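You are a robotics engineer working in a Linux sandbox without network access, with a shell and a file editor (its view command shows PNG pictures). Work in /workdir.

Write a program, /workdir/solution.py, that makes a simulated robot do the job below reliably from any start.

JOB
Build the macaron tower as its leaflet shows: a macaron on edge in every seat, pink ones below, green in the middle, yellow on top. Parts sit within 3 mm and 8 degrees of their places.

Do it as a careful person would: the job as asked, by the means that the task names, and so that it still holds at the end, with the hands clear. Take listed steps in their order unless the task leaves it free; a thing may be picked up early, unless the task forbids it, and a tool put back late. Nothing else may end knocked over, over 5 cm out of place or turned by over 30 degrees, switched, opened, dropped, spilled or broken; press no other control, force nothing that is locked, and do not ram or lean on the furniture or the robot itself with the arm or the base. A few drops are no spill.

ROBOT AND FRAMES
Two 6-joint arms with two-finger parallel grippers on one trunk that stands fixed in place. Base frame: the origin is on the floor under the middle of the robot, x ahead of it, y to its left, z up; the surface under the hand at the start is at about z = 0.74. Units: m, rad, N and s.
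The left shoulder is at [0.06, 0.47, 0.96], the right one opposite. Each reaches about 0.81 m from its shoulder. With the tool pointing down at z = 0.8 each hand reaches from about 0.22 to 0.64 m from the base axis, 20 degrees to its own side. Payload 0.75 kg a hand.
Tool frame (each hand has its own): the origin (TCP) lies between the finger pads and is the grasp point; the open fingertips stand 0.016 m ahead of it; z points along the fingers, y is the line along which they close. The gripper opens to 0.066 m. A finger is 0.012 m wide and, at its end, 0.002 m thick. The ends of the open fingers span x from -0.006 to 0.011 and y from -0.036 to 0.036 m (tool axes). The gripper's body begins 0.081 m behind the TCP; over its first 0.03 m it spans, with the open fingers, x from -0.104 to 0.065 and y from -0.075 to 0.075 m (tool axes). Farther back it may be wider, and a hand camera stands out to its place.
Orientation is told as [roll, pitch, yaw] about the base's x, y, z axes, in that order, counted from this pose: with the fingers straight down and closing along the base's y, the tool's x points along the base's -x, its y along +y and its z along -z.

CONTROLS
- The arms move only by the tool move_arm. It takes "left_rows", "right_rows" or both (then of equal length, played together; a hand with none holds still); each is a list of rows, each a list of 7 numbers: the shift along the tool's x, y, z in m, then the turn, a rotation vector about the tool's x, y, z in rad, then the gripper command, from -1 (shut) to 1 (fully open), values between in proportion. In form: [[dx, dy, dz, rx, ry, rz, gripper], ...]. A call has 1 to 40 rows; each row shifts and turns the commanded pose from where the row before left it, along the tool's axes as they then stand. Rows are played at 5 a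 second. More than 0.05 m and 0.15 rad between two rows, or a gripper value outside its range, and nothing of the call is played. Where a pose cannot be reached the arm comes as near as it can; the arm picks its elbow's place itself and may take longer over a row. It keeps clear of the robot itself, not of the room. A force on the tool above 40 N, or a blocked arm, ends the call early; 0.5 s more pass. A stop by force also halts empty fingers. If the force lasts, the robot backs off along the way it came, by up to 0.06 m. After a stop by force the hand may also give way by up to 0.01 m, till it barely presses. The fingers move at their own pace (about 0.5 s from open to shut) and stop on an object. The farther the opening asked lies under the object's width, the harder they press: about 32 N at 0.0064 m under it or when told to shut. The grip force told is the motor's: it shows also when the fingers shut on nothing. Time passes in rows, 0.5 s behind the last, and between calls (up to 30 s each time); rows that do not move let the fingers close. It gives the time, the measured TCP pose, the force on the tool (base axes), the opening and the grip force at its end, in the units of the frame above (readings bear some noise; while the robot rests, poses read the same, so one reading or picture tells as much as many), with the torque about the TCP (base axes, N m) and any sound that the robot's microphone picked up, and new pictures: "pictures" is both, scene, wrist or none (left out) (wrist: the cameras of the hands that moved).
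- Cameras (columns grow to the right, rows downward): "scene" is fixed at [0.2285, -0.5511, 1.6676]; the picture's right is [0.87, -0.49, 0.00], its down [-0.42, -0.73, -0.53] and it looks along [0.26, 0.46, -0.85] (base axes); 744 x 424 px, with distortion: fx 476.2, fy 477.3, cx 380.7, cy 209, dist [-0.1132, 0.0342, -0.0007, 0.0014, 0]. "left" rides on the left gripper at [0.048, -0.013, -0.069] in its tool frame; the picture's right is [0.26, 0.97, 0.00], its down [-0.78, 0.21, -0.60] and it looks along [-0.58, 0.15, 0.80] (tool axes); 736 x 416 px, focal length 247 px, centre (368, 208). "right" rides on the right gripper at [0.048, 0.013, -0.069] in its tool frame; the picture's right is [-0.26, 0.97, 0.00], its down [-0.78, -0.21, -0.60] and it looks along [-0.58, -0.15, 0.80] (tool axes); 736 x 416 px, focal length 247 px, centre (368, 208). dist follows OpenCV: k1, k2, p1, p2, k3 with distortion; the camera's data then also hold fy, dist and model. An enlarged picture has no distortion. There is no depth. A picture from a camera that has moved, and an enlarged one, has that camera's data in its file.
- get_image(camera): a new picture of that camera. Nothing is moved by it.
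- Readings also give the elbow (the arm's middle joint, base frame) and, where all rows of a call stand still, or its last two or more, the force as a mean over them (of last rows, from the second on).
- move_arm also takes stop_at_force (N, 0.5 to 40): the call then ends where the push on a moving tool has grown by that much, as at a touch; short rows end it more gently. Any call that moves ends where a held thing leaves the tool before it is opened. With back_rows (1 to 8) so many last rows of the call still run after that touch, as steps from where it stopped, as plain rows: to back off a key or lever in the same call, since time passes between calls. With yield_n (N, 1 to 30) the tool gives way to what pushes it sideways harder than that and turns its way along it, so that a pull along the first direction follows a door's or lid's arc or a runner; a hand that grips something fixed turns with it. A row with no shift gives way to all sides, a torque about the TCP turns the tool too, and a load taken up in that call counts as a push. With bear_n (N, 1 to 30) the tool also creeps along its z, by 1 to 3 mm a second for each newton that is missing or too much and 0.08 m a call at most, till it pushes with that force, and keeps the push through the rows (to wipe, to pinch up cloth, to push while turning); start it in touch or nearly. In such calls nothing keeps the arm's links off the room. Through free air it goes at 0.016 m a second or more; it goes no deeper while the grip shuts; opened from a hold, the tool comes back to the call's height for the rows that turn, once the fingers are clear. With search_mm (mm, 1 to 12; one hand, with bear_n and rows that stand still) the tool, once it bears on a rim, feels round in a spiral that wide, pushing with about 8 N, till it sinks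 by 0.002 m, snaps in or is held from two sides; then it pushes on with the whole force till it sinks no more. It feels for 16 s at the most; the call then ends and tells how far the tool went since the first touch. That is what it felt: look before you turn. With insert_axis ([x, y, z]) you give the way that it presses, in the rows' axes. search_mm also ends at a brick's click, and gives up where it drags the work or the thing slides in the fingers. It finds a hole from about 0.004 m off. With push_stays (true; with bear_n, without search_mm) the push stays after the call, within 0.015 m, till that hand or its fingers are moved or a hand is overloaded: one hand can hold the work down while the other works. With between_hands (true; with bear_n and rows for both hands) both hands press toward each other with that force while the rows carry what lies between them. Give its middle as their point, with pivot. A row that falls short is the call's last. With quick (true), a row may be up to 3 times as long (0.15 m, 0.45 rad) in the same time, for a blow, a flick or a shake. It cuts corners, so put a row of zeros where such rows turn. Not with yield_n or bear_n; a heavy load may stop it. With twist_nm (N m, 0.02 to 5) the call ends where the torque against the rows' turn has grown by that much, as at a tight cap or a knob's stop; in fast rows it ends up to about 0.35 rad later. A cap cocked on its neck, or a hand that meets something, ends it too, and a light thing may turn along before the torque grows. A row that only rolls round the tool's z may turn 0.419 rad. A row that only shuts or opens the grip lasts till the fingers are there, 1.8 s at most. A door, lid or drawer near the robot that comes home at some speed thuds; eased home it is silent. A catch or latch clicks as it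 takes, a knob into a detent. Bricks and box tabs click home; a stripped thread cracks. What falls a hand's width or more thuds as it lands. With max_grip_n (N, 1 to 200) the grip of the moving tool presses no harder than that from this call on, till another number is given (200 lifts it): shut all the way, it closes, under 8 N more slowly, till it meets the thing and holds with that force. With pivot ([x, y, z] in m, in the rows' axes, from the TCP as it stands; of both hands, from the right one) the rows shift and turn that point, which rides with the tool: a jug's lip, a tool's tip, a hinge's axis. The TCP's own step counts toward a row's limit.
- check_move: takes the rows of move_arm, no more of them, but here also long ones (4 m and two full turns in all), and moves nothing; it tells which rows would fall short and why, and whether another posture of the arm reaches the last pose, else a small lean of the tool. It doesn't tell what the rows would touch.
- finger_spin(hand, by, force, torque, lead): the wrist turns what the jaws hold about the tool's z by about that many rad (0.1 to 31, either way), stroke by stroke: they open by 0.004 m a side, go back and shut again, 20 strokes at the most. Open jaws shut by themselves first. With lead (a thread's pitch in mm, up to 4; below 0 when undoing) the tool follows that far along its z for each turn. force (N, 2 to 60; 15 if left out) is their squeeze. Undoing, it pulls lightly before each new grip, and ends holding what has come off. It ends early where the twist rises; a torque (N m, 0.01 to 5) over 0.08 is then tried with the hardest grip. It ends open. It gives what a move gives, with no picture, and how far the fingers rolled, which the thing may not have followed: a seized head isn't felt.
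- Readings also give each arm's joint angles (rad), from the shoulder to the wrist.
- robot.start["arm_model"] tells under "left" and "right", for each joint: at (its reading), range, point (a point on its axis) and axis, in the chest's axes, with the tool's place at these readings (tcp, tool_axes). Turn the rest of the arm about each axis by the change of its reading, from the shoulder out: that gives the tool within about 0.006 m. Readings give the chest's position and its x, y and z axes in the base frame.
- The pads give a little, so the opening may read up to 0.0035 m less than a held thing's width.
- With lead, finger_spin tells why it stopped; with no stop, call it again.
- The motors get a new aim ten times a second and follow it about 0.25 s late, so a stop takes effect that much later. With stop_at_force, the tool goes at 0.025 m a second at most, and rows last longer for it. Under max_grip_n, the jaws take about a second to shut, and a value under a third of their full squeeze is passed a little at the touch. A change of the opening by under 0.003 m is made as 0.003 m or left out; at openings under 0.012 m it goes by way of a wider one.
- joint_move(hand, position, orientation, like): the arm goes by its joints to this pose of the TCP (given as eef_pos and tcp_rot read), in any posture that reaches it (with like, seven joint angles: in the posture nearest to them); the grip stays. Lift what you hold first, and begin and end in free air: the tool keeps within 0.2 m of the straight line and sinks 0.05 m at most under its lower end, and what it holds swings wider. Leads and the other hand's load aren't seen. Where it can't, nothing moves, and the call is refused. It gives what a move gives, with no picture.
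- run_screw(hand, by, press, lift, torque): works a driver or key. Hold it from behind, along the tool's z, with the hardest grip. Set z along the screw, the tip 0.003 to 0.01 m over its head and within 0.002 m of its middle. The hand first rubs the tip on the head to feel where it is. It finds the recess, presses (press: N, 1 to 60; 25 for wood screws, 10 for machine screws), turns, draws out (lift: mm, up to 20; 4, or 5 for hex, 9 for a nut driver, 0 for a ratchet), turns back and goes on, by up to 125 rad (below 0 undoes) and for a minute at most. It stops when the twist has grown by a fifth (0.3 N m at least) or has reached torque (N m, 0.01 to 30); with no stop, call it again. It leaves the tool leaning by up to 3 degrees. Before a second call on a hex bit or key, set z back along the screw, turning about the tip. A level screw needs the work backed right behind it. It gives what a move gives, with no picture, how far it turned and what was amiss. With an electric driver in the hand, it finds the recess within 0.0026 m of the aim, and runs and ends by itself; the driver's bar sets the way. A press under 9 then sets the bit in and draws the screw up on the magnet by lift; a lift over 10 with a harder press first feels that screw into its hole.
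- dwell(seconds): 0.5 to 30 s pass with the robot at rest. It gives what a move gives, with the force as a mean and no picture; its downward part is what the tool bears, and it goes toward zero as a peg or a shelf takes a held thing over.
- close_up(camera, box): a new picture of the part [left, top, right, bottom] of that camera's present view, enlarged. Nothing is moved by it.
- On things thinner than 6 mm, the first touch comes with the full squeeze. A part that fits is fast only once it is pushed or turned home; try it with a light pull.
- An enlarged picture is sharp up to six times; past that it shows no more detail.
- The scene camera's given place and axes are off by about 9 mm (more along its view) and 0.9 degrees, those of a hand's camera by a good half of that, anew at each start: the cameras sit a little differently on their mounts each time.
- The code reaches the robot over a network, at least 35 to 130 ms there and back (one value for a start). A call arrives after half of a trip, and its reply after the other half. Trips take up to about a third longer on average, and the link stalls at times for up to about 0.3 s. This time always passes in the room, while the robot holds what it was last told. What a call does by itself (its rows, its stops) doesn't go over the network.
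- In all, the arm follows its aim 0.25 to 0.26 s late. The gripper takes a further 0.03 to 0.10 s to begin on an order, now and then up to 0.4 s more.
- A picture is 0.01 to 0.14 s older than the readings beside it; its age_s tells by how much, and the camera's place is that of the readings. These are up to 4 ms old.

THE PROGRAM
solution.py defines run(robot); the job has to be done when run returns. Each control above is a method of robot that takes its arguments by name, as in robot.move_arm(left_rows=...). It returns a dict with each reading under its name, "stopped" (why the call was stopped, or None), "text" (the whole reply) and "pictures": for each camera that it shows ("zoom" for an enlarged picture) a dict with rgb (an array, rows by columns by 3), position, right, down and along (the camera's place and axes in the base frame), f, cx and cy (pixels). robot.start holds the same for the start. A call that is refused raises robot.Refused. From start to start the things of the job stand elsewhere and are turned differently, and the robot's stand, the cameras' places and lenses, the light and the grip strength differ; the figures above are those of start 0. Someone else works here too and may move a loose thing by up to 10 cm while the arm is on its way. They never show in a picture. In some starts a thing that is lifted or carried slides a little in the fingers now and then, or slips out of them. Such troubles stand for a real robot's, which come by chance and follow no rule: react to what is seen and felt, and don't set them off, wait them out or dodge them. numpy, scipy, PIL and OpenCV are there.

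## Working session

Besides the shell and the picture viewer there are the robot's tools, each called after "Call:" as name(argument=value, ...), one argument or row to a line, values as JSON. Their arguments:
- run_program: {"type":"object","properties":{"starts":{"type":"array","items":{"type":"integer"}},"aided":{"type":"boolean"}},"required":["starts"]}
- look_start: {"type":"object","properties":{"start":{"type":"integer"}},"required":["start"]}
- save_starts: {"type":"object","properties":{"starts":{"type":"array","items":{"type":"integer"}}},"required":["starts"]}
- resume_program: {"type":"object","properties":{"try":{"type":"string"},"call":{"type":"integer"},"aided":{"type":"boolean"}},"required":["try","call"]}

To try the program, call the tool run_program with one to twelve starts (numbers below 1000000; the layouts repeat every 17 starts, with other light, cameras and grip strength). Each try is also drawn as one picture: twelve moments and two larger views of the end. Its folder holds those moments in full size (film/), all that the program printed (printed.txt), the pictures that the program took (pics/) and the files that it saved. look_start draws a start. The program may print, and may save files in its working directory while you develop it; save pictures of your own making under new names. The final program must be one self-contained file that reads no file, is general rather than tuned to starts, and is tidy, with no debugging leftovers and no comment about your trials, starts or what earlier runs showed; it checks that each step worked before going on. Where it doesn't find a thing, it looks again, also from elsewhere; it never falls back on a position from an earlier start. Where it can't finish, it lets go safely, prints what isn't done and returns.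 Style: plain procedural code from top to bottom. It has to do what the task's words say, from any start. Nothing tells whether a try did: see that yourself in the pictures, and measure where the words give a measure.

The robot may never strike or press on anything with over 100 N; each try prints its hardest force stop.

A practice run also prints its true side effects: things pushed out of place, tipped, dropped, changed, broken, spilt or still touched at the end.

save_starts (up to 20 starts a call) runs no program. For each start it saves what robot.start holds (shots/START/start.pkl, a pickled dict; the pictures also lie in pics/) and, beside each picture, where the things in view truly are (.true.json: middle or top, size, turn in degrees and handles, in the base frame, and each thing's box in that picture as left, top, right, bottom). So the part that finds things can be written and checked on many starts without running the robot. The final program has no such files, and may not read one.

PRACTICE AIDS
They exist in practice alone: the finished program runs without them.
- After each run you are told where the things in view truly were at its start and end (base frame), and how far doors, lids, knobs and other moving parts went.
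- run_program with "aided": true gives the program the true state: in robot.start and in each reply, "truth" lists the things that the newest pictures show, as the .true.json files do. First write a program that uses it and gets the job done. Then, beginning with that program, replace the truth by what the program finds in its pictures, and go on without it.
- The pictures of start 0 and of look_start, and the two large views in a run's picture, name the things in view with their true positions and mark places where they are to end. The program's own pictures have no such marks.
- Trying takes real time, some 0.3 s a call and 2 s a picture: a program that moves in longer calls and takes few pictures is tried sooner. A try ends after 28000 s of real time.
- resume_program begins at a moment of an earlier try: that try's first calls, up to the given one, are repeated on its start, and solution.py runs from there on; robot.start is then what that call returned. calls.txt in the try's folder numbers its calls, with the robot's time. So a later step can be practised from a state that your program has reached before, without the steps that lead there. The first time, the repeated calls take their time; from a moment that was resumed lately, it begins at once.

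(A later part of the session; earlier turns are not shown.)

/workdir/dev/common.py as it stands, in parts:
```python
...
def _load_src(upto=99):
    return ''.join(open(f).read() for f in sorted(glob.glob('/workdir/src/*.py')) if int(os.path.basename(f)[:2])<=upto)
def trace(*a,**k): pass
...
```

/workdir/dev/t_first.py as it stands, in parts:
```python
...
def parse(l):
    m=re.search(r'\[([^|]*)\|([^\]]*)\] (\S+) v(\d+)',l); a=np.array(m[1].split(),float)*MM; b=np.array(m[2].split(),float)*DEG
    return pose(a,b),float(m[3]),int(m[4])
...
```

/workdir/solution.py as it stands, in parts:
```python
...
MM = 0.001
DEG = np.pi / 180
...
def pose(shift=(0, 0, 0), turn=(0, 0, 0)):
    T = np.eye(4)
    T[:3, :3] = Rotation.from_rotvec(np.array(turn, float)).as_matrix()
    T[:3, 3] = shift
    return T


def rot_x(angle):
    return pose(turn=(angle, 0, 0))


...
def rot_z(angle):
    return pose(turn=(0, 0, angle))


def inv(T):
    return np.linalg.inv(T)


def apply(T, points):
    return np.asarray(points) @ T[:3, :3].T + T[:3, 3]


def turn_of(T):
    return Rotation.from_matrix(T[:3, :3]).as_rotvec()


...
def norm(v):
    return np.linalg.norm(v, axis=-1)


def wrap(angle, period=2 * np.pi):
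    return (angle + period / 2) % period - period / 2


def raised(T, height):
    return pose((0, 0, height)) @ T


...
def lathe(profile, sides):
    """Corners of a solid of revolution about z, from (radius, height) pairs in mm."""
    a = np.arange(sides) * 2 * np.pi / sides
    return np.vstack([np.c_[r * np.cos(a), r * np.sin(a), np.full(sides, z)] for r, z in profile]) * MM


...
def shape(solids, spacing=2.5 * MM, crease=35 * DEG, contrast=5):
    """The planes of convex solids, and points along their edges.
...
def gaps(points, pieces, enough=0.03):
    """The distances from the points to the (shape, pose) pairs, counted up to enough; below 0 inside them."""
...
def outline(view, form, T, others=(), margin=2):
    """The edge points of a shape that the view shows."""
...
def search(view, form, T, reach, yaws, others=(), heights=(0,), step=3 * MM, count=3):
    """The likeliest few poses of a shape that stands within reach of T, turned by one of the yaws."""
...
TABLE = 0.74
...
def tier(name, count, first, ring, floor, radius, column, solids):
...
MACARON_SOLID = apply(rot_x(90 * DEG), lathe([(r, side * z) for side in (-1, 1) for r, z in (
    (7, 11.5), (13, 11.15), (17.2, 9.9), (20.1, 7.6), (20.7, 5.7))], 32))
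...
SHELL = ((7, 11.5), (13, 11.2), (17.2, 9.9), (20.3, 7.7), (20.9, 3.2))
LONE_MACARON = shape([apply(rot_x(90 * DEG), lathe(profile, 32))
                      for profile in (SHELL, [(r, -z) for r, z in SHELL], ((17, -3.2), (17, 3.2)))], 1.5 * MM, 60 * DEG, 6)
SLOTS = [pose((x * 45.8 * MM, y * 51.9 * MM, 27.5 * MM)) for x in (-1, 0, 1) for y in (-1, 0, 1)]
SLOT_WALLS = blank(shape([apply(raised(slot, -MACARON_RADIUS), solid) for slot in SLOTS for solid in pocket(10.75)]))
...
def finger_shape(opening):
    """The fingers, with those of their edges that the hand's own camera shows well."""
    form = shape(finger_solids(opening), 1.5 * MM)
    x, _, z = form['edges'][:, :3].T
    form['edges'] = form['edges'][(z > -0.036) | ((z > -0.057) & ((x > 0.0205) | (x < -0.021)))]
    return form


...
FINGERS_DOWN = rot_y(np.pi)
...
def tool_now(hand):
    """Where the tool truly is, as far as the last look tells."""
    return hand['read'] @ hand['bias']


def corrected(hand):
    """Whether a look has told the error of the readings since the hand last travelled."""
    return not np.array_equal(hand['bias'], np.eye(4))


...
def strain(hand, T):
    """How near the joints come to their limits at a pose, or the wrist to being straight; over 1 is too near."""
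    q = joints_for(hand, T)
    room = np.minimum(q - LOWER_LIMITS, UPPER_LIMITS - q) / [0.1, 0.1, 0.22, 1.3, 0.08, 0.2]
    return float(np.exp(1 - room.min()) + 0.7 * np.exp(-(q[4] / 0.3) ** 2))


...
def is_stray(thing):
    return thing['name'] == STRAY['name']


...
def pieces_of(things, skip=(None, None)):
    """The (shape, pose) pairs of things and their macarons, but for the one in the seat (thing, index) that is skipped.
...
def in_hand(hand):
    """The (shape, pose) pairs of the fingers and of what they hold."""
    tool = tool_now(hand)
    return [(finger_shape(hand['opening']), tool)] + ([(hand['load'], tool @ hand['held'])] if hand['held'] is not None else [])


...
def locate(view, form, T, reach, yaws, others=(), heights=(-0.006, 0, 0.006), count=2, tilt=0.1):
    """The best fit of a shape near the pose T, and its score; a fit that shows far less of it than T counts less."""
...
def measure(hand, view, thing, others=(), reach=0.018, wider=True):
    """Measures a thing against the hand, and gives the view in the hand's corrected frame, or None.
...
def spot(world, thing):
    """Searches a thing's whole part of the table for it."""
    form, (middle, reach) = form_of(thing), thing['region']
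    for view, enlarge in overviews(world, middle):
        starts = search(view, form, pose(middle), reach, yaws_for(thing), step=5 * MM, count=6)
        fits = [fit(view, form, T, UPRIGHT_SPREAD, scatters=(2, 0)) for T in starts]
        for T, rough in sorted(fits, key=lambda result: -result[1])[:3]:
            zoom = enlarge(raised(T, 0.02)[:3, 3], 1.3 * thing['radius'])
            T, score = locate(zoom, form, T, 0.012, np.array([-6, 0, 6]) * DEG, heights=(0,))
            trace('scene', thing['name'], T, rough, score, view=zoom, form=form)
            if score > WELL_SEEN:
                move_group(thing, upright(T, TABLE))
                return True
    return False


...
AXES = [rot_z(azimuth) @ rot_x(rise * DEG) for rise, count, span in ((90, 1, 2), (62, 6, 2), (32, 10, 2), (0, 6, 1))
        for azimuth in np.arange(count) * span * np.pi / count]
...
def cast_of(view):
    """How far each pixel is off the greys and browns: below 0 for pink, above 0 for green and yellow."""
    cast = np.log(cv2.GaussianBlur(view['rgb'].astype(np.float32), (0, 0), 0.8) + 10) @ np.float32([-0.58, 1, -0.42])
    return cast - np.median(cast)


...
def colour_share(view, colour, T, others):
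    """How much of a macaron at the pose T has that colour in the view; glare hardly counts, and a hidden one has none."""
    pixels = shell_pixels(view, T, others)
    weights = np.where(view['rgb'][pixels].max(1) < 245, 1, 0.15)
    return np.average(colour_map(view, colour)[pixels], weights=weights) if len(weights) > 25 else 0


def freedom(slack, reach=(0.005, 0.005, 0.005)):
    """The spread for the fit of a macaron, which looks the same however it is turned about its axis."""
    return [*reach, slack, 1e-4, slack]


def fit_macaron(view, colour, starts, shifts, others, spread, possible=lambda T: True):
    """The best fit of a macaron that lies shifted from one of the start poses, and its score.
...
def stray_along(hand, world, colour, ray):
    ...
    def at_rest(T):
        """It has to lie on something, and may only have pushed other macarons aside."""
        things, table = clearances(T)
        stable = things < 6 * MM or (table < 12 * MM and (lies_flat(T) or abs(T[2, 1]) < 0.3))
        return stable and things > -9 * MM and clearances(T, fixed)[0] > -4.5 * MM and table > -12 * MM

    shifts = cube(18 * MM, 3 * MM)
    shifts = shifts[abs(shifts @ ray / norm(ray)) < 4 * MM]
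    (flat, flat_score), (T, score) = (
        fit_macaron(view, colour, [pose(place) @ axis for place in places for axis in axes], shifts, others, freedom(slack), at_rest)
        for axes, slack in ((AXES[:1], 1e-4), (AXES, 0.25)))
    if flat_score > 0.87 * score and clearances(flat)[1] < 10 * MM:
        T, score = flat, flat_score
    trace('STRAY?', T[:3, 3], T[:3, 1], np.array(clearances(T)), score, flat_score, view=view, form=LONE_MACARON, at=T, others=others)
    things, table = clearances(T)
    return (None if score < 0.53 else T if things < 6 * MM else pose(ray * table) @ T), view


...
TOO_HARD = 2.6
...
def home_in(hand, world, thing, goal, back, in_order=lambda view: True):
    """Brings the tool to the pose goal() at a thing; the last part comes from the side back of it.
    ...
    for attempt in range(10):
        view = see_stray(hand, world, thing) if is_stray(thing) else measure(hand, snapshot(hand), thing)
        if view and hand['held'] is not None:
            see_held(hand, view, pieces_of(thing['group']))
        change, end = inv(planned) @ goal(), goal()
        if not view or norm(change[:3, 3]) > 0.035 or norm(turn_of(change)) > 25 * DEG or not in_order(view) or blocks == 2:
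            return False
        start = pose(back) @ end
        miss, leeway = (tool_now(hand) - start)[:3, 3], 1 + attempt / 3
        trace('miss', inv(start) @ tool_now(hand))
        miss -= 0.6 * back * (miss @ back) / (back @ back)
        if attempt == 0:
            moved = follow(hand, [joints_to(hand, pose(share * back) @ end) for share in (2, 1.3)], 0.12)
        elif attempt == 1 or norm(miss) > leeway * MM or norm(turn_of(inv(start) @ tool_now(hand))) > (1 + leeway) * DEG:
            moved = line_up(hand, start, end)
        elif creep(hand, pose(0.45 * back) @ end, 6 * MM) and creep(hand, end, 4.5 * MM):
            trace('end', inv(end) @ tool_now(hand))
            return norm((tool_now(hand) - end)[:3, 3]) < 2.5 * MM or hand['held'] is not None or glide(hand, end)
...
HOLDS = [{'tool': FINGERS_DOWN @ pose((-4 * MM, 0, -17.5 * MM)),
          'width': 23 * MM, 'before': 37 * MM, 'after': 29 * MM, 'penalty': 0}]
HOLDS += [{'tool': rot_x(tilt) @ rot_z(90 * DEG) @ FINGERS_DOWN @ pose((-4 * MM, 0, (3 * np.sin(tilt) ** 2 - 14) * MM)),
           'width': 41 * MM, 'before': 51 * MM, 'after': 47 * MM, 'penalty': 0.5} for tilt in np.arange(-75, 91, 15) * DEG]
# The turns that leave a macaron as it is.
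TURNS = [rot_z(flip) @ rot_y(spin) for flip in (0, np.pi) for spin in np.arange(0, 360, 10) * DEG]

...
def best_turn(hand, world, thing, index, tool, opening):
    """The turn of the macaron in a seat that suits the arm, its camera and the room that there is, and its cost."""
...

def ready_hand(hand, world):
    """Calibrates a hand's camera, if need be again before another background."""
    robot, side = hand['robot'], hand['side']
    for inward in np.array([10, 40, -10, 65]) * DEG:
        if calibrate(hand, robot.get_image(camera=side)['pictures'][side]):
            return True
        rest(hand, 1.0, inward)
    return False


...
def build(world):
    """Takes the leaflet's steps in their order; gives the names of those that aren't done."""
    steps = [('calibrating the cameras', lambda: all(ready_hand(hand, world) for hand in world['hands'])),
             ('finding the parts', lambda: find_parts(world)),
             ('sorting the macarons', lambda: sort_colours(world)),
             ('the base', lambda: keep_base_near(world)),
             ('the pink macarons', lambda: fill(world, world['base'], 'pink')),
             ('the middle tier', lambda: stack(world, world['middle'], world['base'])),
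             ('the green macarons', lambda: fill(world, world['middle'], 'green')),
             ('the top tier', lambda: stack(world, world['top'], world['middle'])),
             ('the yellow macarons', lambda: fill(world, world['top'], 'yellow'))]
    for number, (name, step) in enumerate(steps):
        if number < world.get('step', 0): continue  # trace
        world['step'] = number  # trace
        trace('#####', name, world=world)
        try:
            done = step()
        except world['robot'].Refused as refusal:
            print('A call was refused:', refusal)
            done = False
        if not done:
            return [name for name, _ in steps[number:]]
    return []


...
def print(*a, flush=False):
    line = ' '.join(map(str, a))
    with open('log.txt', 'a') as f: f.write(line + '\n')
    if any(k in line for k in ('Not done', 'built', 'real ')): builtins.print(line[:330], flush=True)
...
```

```bash
cd /workdir; cp -r src bak/src_039; cat > dev/final.py <<'EOF'
"""Builds the tidy solution.py from src/ (without trace lines) and reports unused names."""
import ast, glob, re, collections
text = ''.join(open(p).read() for p in sorted(glob.glob('/workdir/src/*.py')))
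lines = [l for l in text.split('\n') if not re.search(r'(^\s*|: )trace\(', l) and not l.endswith('# trace')]
text = re.sub(r'\n{4,}', '\n\n\n', '\n'.join(lines))
text = re.sub(r'\n+(# -{20})', r'\n\n\n\1', text).rstrip('\n') + '\n'
assert 'trace' not in text
open('/workdir/solution.py', 'w').write(text)
tree = ast.parse(text)
loads = collections.Counter(n.id for n in ast.walk(tree) if isinstance(n, ast.Name) and isinstance(n.ctx, ast.Load))
for node in tree.body:
    if isinstance(node, ast.FunctionDef):
        if not loads[node.name] and node.name != 'run': print('unused function', node.name)
        used = {n.id for n in ast.walk(node) if isinstance(n, ast.Name) and isinstance(n.ctx, ast.Load)}
        for n in ast.walk(node):
            name = n.id if isinstance(n, ast.Name) and isinstance(n.ctx, ast.Store) else n.arg if isinstance(n, ast.arg) else None
            if name and name != '_' and name not in used: print('unused', name, 'in', node.name)
    elif isinstance(node, ast.Assign):
        for n in ast.walk(node):
            if isinstance(n, ast.Name) and isinstance(n.ctx, ast.Store) and not loads[n.id]: print('unused global', n.id)
print(len(text.split('\n')), 'lines; longest', max(map(len, text.split('\n'))), '; over 125:', sum(len(l) > 125 for l in text.split('\n')))
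EOF
python3 dev/final.py; awk 'length>125 {print FILENAME": "FNR": "length}' solution.py; head -20 solution.py
```

```text
unused function wrap
unused rough in spot
unused view in find
unused view in stack
unused view in stack
unused world in ready_hand
1598 lines; longest 133 ; over 125: 9
solution.py: 650: 128
solution.py: 848: 127
solution.py: 960: 127
solution.py: 1015: 133
solution.py: 1238: 126
solution.py: 1375: 127
solution.py: 1379: 130
solution.py: 1409: 129
solution.py: 1445: 127
import functools
import heapq

import cv2
import numpy as np
from scipy.spatial import ConvexHull
from scipy.spatial.transform import Rotation

MM = 0.001
DEG = np.pi / 180
UP = np.array([0, 0, 1.0])


# ---------------------------------------------------------------- poses (4 x 4 matrices)

def pose(shift=(0, 0, 0), turn=(0, 0, 0)):
    T = np.eye(4)
    T[:3, :3] = Rotation.from_rotvec(np.array(turn, float)).as_matrix()
    T[:3, 3] = shift
    return T
```

```bash
cd /workdir; awk 'length>120 {print FNR": "$0}' solution.py; grep -ln "wrap(" dev/*.py
```

```text
361:                       for profile in (SHELL, [(r, -z) for r, z in SHELL], ((17, -3.2), (17, 3.2)))], 1.5 * MM, 60 * DEG, 6)
426:                           s * np.arccos(np.clip(M[2, 2], -1, 1)), np.arctan2(s * M[2, 1], -s * M[2, 0])]) for s in (1, -1)]
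650:     return [(finger_shape(hand['opening']), tool)] + ([(hand['load'], tool @ hand['held'])] if hand['held'] is not None else [])
706:     A thing that hasn't fallen stands upright at a known height, so any tilt or rise is the error of the hand's readings."""
708:     T, score = locate(view, form, known, 0.018, np.array([-5, 0, 5]) * DEG, others, tilt=0.015 if corrected(hand) else 0.1)
848:             tints[k] = np.median(cast_of(view)[pixels][fair]), np.percentile(np.log(colours[fair] + 10.0) @ [-1, 0.6, 0.4], 90)
858:     """How much of a macaron at the pose T has that colour in the view; glare hardly counts, and a hidden one has none."""
881:             shown = len(outline(view, LONE_MACARON, T, others)) / (len(outline(view, LONE_MACARON, T, margin=-np.inf)) + 1)
947:     """Whether a macaron of that colour is in its place in a seat; its distance from the camera is measured less well."""
960:         share = colour_share(view, tier['filled'][k], tier['pose'] @ seat, in_hand(hand) + pieces_of(tier['group'], (tier, k)))
970:         seen = norm((thing['pose'][:3, 3] - point)[:2]) < thing['radius'] + 0.2 and measure(hand, view, thing, wider=False)
1015:         fit_macaron(view, colour, [pose(place) @ axis for place in places for axis in axes], shifts, others, freedom(slack), at_rest)
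1076:     room = np.r_[np.minimum(gaps(apply(T, own), obstacles), apply(T, own)[:, 2] - TABLE), gaps(theirs, [(form, np.eye(4))])]
1104:         if not view or norm(change[:3, 3]) > 0.035 or norm(turn_of(change)) > 25 * DEG or not in_order(view) or blocks == 2:
1111:         elif attempt == 1 or norm(miss) > leeway * MM or norm(turn_of(inv(start) @ tool_now(hand))) > (1 + leeway) * DEG:
1163:            'width': 41 * MM, 'before': 51 * MM, 'after': 47 * MM, 'penalty': 0.5} for tilt in np.arange(-75, 91, 15) * DEG]
1231:         return min(best_turn(other, world, thing, k, HOLDS[0]['tool'], HOLDS[0]['before'])[1] for other in world['hands'])
1238:     """Lifts a macaron out of its seat; tells whether the fingers got there. One that is out of its seat counts as missing."""
1371:     """Takes the grasp with which the arm best gets a thing to one of the end poses; gives that pose's number, or None."""
1375:         lambda grasp, _, k: max(strain(hand, raised(T @ grasp, rise)) for T in (thing['pose'], ends[k]) for rise in (0, 0.04)),
1379:     if cost > TOO_HARD or not home_in(hand, world, thing, lambda: thing['pose'] @ grasp, -0.028 * (thing['pose'] @ grasp)[:3, 2]):
1409:     around = np.vstack([apply(thing['pose'], thing['shape']['edges'][:, :3] if thing['shape']['hulls'] else MACARON_SOLID)[:, :2]
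1422:     """Slides the base, which is too heavy to lift, to where both hands reach all its seats; tells whether it is seen."""
1445:     T, score = locate(view, tier['shape'], expected, 0.021, np.array([-6, 0, 6]) * DEG, others, (-0.009, -0.003, 0.003, 0.009))
dev/ba2.py
```

```bash
cd /workdir; python3 - <<'EOF'
import glob
files = {p: open(p).read() for p in sorted(glob.glob('src/*.py'))}
def sub(a, b):
    hits = [p for p, s in files.items() if a in s]
    assert len(hits) == 1 and files[hits[0]].count(a) == 1, (a, hits)
    files[hits[0]] = files[hits[0]].replace(a, b)

sub('import functools\n', '''"""Builds the macaron tower: base, nine pink, middle tier, six green, top tier, three yellow.

The parts are found by fitting models of their edges to the pictures. Near a part the hand's own camera measures it
against the fingers, which takes out the error of the arm's readings. Every macaron and tier is looked at again once
it is let go, and a macaron that has gone missing is searched for and picked up."""

import functools
''')
sub('''def wrap(angle, period=2 * np.pi):
    return (angle + period / 2) % period - period / 2


''', '')
sub('''LONE_MACARON = shape([apply(rot_x(90 * DEG), lathe(profile, 32))
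                      for profile in (SHELL, [(r, -z) for r, z in SHELL], ((17, -3.2), (17, 3.2)))], 1.5 * MM, 60 * DEG, 6)
''', '''FILLING = ((17, -3.2), (17, 3.2))
LONE_MACARON = shape([apply(rot_x(90 * DEG), lathe(profile, 32))
                      for profile in (SHELL, [(r, -z) for r, z in SHELL], FILLING)], 1.5 * MM, 60 * DEG, 6)
''')
sub('''np.arctan2(s * M[2, 1], -s * M[2, 0])]) for s in (1, -1)]''', '''np.arctan2(s * M[2, 1], -s * M[2, 0])])
                for s in (1, -1)]''')
sub('''    return [(finger_shape(hand['opening']), tool)] + ([(hand['load'], tool @ hand['held'])] if hand['held'] is not None else [])
''', '''    load = [] if hand['held'] is None else [(hand['load'], tool @ hand['held'])]
    return [(finger_shape(hand['opening']), tool), *load]
''')
sub('''A thing that hasn't fallen stands upright at a known height, so any tilt or rise is the error of the hand's readings.''',
    '''A thing that hasn't fallen stands upright at a known height, so any tilt or rise is an error of the readings.''')
sub('''    T, score = locate(view, form, known, 0.018, np.array([-5, 0, 5]) * DEG, others, tilt=0.015 if corrected(hand) else 0.1)
''', '''    tilt = 0.015 if corrected(hand) else 0.1
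    T, score = locate(view, form, known, 0.018, np.array([-5, 0, 5]) * DEG, others, tilt=tilt)
''')
sub('''            tints[k] = np.median(cast_of(view)[pixels][fair]), np.percentile(np.log(colours[fair] + 10.0) @ [-1, 0.6, 0.4], 90)
''', '''            coolness = np.log(colours[fair] + 10.0) @ [-1, 0.6, 0.4]
            tints[k] = np.median(cast_of(view)[pixels][fair]), np.percentile(coolness, 90)
''')
sub('''How much of a macaron at the pose T has that colour in the view; glare hardly counts, and a hidden one has none.''',
    '''How much of a macaron at the pose T has that colour; glare hardly counts, and a hidden one has none.''')
sub('''            shown = len(outline(view, LONE_MACARON, T, others)) / (len(outline(view, LONE_MACARON, T, margin=-np.inf)) + 1)
''', '''            whole = len(outline(view, LONE_MACARON, T, margin=-np.inf)) + 1
            shown = len(outline(view, LONE_MACARON, T, others)) / whole
''')
sub('''Whether a macaron of that colour is in its place in a seat; its distance from the camera is measured less well.''',
    '''Whether a macaron of that colour is in its place in a seat; its distance from the camera counts less.''')
sub('''        share = colour_share(view, tier['filled'][k], tier['pose'] @ seat, in_hand(hand) + pieces_of(tier['group'], (tier, k)))
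        shares[k] = max(shares[k], share)
''', '''        others = in_hand(hand) + pieces_of(tier['group'], (tier, k))
        shares[k] = max(shares[k], colour_share(view, tier['filled'][k], tier['pose'] @ seat, others))
''')
sub('''        seen = norm((thing['pose'][:3, 3] - point)[:2]) < thing['radius'] + 0.2 and measure(hand, view, thing, wider=False)
''', '''        near = norm((thing['pose'][:3, 3] - point)[:2]) < thing['radius'] + 0.2
        seen = near and measure(hand, view, thing, wider=False)
''')
sub('''    (flat, flat_score), (T, score) = (
        fit_macaron(view, colour, [pose(place) @ axis for place in places for axis in axes], shifts, others, freedom(slack), at_rest)
        for axes, slack in ((AXES[:1], 1e-4), (AXES, 0.25)))
''', '''    lying, leaning = ([pose(place) @ axis for place in places for axis in axes] for axes in (AXES[:1], AXES))
    flat, flat_score = fit_macaron(view, colour, lying, shifts, others, freedom(1e-4), at_rest)
    T, score = fit_macaron(view, colour, leaning, shifts, others, freedom(0.25), at_rest)
''')
sub('''    room = np.r_[np.minimum(gaps(apply(T, own), obstacles), apply(T, own)[:, 2] - TABLE), gaps(theirs, [(form, np.eye(4))])]
''', '''    placed = apply(T, own)
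    room = np.r_[np.minimum(gaps(placed, obstacles), placed[:, 2] - TABLE), gaps(theirs, [(form, np.eye(4))])]
''')
sub('''        if not view or norm(change[:3, 3]) > 0.035 or norm(turn_of(change)) > 25 * DEG or not in_order(view) or blocks == 2:
            return False
''', '''        shifted = norm(change[:3, 3]) > 0.035 or norm(turn_of(change)) > 25 * DEG
        if not view or shifted or not in_order(view) or blocks == 2:
            return False
''')
sub('''        miss, leeway = (tool_now(hand) - start)[:3, 3], 1 + attempt / 3
''', '''        miss, askew = (tool_now(hand) - start)[:3, 3], norm(turn_of(inv(start) @ tool_now(hand)))
        leeway = 1 + attempt / 3
''')
sub('''norm(turn_of(inv(start) @ tool_now(hand))) > (1 + leeway) * DEG:''', '''askew > (1 + leeway) * DEG:''')
sub('''HOLDS += [{'tool': rot_x(tilt) @ rot_z(90 * DEG) @ FINGERS_DOWN @ pose((-4 * MM, 0, (3 * np.sin(tilt) ** 2 - 14) * MM)),
           'width': 41 * MM, 'before': 51 * MM, 'after': 47 * MM, 'penalty': 0.5} for tilt in np.arange(-75, 91, 15) * DEG]
''', '''HOLDS += [{'tool': rot_x(tilt) @ rot_z(90 * DEG) @ FINGERS_DOWN @ pose((-4 * MM, 0, (3 * np.sin(tilt) ** 2 - 14) * MM)),
           'width': 41 * MM, 'before': 51 * MM, 'after': 47 * MM, 'penalty': 0.5}
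          for tilt in np.arange(-75, 91, 15) * DEG]
''')
sub('''        return min(best_turn(other, world, thing, k, HOLDS[0]['tool'], HOLDS[0]['before'])[1] for other in world['hands'])
''', '''        faces = HOLDS[0]
        return min(best_turn(other, world, thing, k, faces['tool'], faces['before'])[1] for other in world['hands'])
''')
sub('''Lifts a macaron out of its seat; tells whether the fingers got there. One that is out of its seat counts as missing.''',
    '''Lifts a macaron out of its seat; tells whether the fingers got there. One that isn't in it counts as missing.''')
sub('''Takes the grasp with which the arm best gets a thing to one of the end poses; gives that pose's number, or None.''',
    '''Takes the grasp that best gets a thing to one of the end poses; gives that pose's number, or None.''')
sub('''        lambda grasp, _, k: max(strain(hand, raised(T @ grasp, rise)) for T in (thing['pose'], ends[k]) for rise in (0, 0.04)),
''', '''        lambda grasp, _, k: max(strain(hand, raised(T @ grasp, rise))
                                for T in (thing['pose'], ends[k]) for rise in (0, 0.04)),
''')
sub('''    if cost > TOO_HARD or not home_in(hand, world, thing, lambda: thing['pose'] @ grasp, -0.028 * (thing['pose'] @ grasp)[:3, 2]):
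''', '''    back = -0.028 * (thing['pose'] @ grasp)[:3, 2]
    if cost > TOO_HARD or not home_in(hand, world, thing, lambda: thing['pose'] @ grasp, back):
''')
sub('''    around = np.vstack([apply(thing['pose'], thing['shape']['edges'][:, :3] if thing['shape']['hulls'] else MACARON_SOLID)[:, :2]
                        for thing in world['things'] if thing is not base])
''', '''    around = np.vstack([apply(thing['pose'], MACARON_SOLID if is_stray(thing) else thing['shape']['edges'][:, :3])
                        for thing in world['things'] if thing is not base])[:, :2]
''')
sub('''Slides the base, which is too heavy to lift, to where both hands reach all its seats; tells whether it is seen.''',
    '''Slides the base, which is too heavy to lift, to where the hands reach all seats; tells whether it is seen.''')
sub('''    T, score = locate(view, tier['shape'], expected, 0.021, np.array([-6, 0, 6]) * DEG, others, (-0.009, -0.003, 0.003, 0.009))
''', '''    yaws, heights = np.array([-6, 0, 6]) * DEG, (-0.009, -0.003, 0.003, 0.009)
    T, score = locate(view, tier['shape'], expected, 0.021, yaws, others, heights)
''')
sub('''for T, rough in sorted(fits''', '''for T, _ in sorted(fits''')
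sub('''thing['name'], T, rough, score,''', '''thing['name'], T, score,''')
sub('''def ready_hand(hand, world):''', '''def ready_hand(hand):''')
sub('''ready_hand(hand, world) for''', '''ready_hand(hand) for''')
for p, s in files.items(): open(p, 'w').write(s)
EOF
python3 dev/final.py; awk 'length>120 {print FNR": "$0}' solution.py; python3 -c "import solution"; grep -n "return$" -B3 -A2 solution.py | head -60
```

```text
unused view in find
unused view in stack
unused view in stack
1615 lines; longest 120 ; over 125: 0
484-        reply = robot.joint_move(hand=side, position=T[:3, 3].tolist(), orientation=angles.tolist(),
485-                                 like=list(hand['reply'][side + '_joint angles']))
486-    except robot.Refused:
487:        return
488-    note_readings(hand, reply)
489-    hand.update(command=hand['read'] if reply['stopped'] else T, anchored=not reply['stopped'])
--
896-    tool, others = tool_now(hand), in_hand(hand)[:1] + around
897-    start = tool @ pose((0, -hand['held'][1, 3], 0)) @ hand['held']
898-    if len(outline(view, LONE_MACARON, start, others)) < 0.87 * len(outline(view, LONE_MACARON, start, others[:1])):
899:        return
900-    spread = freedom(0.06, np.where(abs(hand['held'][1, :3]) > 0.8, 0.0005, 0.004))
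901-    T, score = fit(view, LONE_MACARON, start, spread, others, (10, 6, 3, 0))
--
1147-    for depth in np.arange(2, 17, 2) * MM:
1148-        glide(hand, raised(start, -depth), learn=False)
1149-        if tool_now(hand)[2, 3] > start[2, 3] - depth + 2 * MM:
1150:            return
1151-
1152-
--
1410-def slide(hand, world, thing, width, grasps, way):
1411-    """Slides a thing over the table by the shift that way() gives."""
1412-    if grip_firmly(hand, world, thing, width, grasps, [pose(way()) @ thing['pose']]) is None:
1413:        return
1414-    start, shift = tool_now(hand), way()
1415-    path = [joints_to(hand, pose(t * shift) @ start) for t in np.linspace(0, 1, int(norm(shift) / 0.04) + 2)[1:]]
```

```bash
cd /workdir; du -sh runs/039_start19/pics runs/039_start19/film; find runs -name 'v*.pkl' -not -path 'runs/039*' -not -path 'runs/038_start19/*' -delete; for d in runs/03[0-7]_*; do rm -rf $d/pics; done; du -sh runs; cp solution.py bak/solution_final_a.py
```

```text
75M	runs/039_start19/pics
3.6M	runs/039_start19/film
1.9G	runs
```

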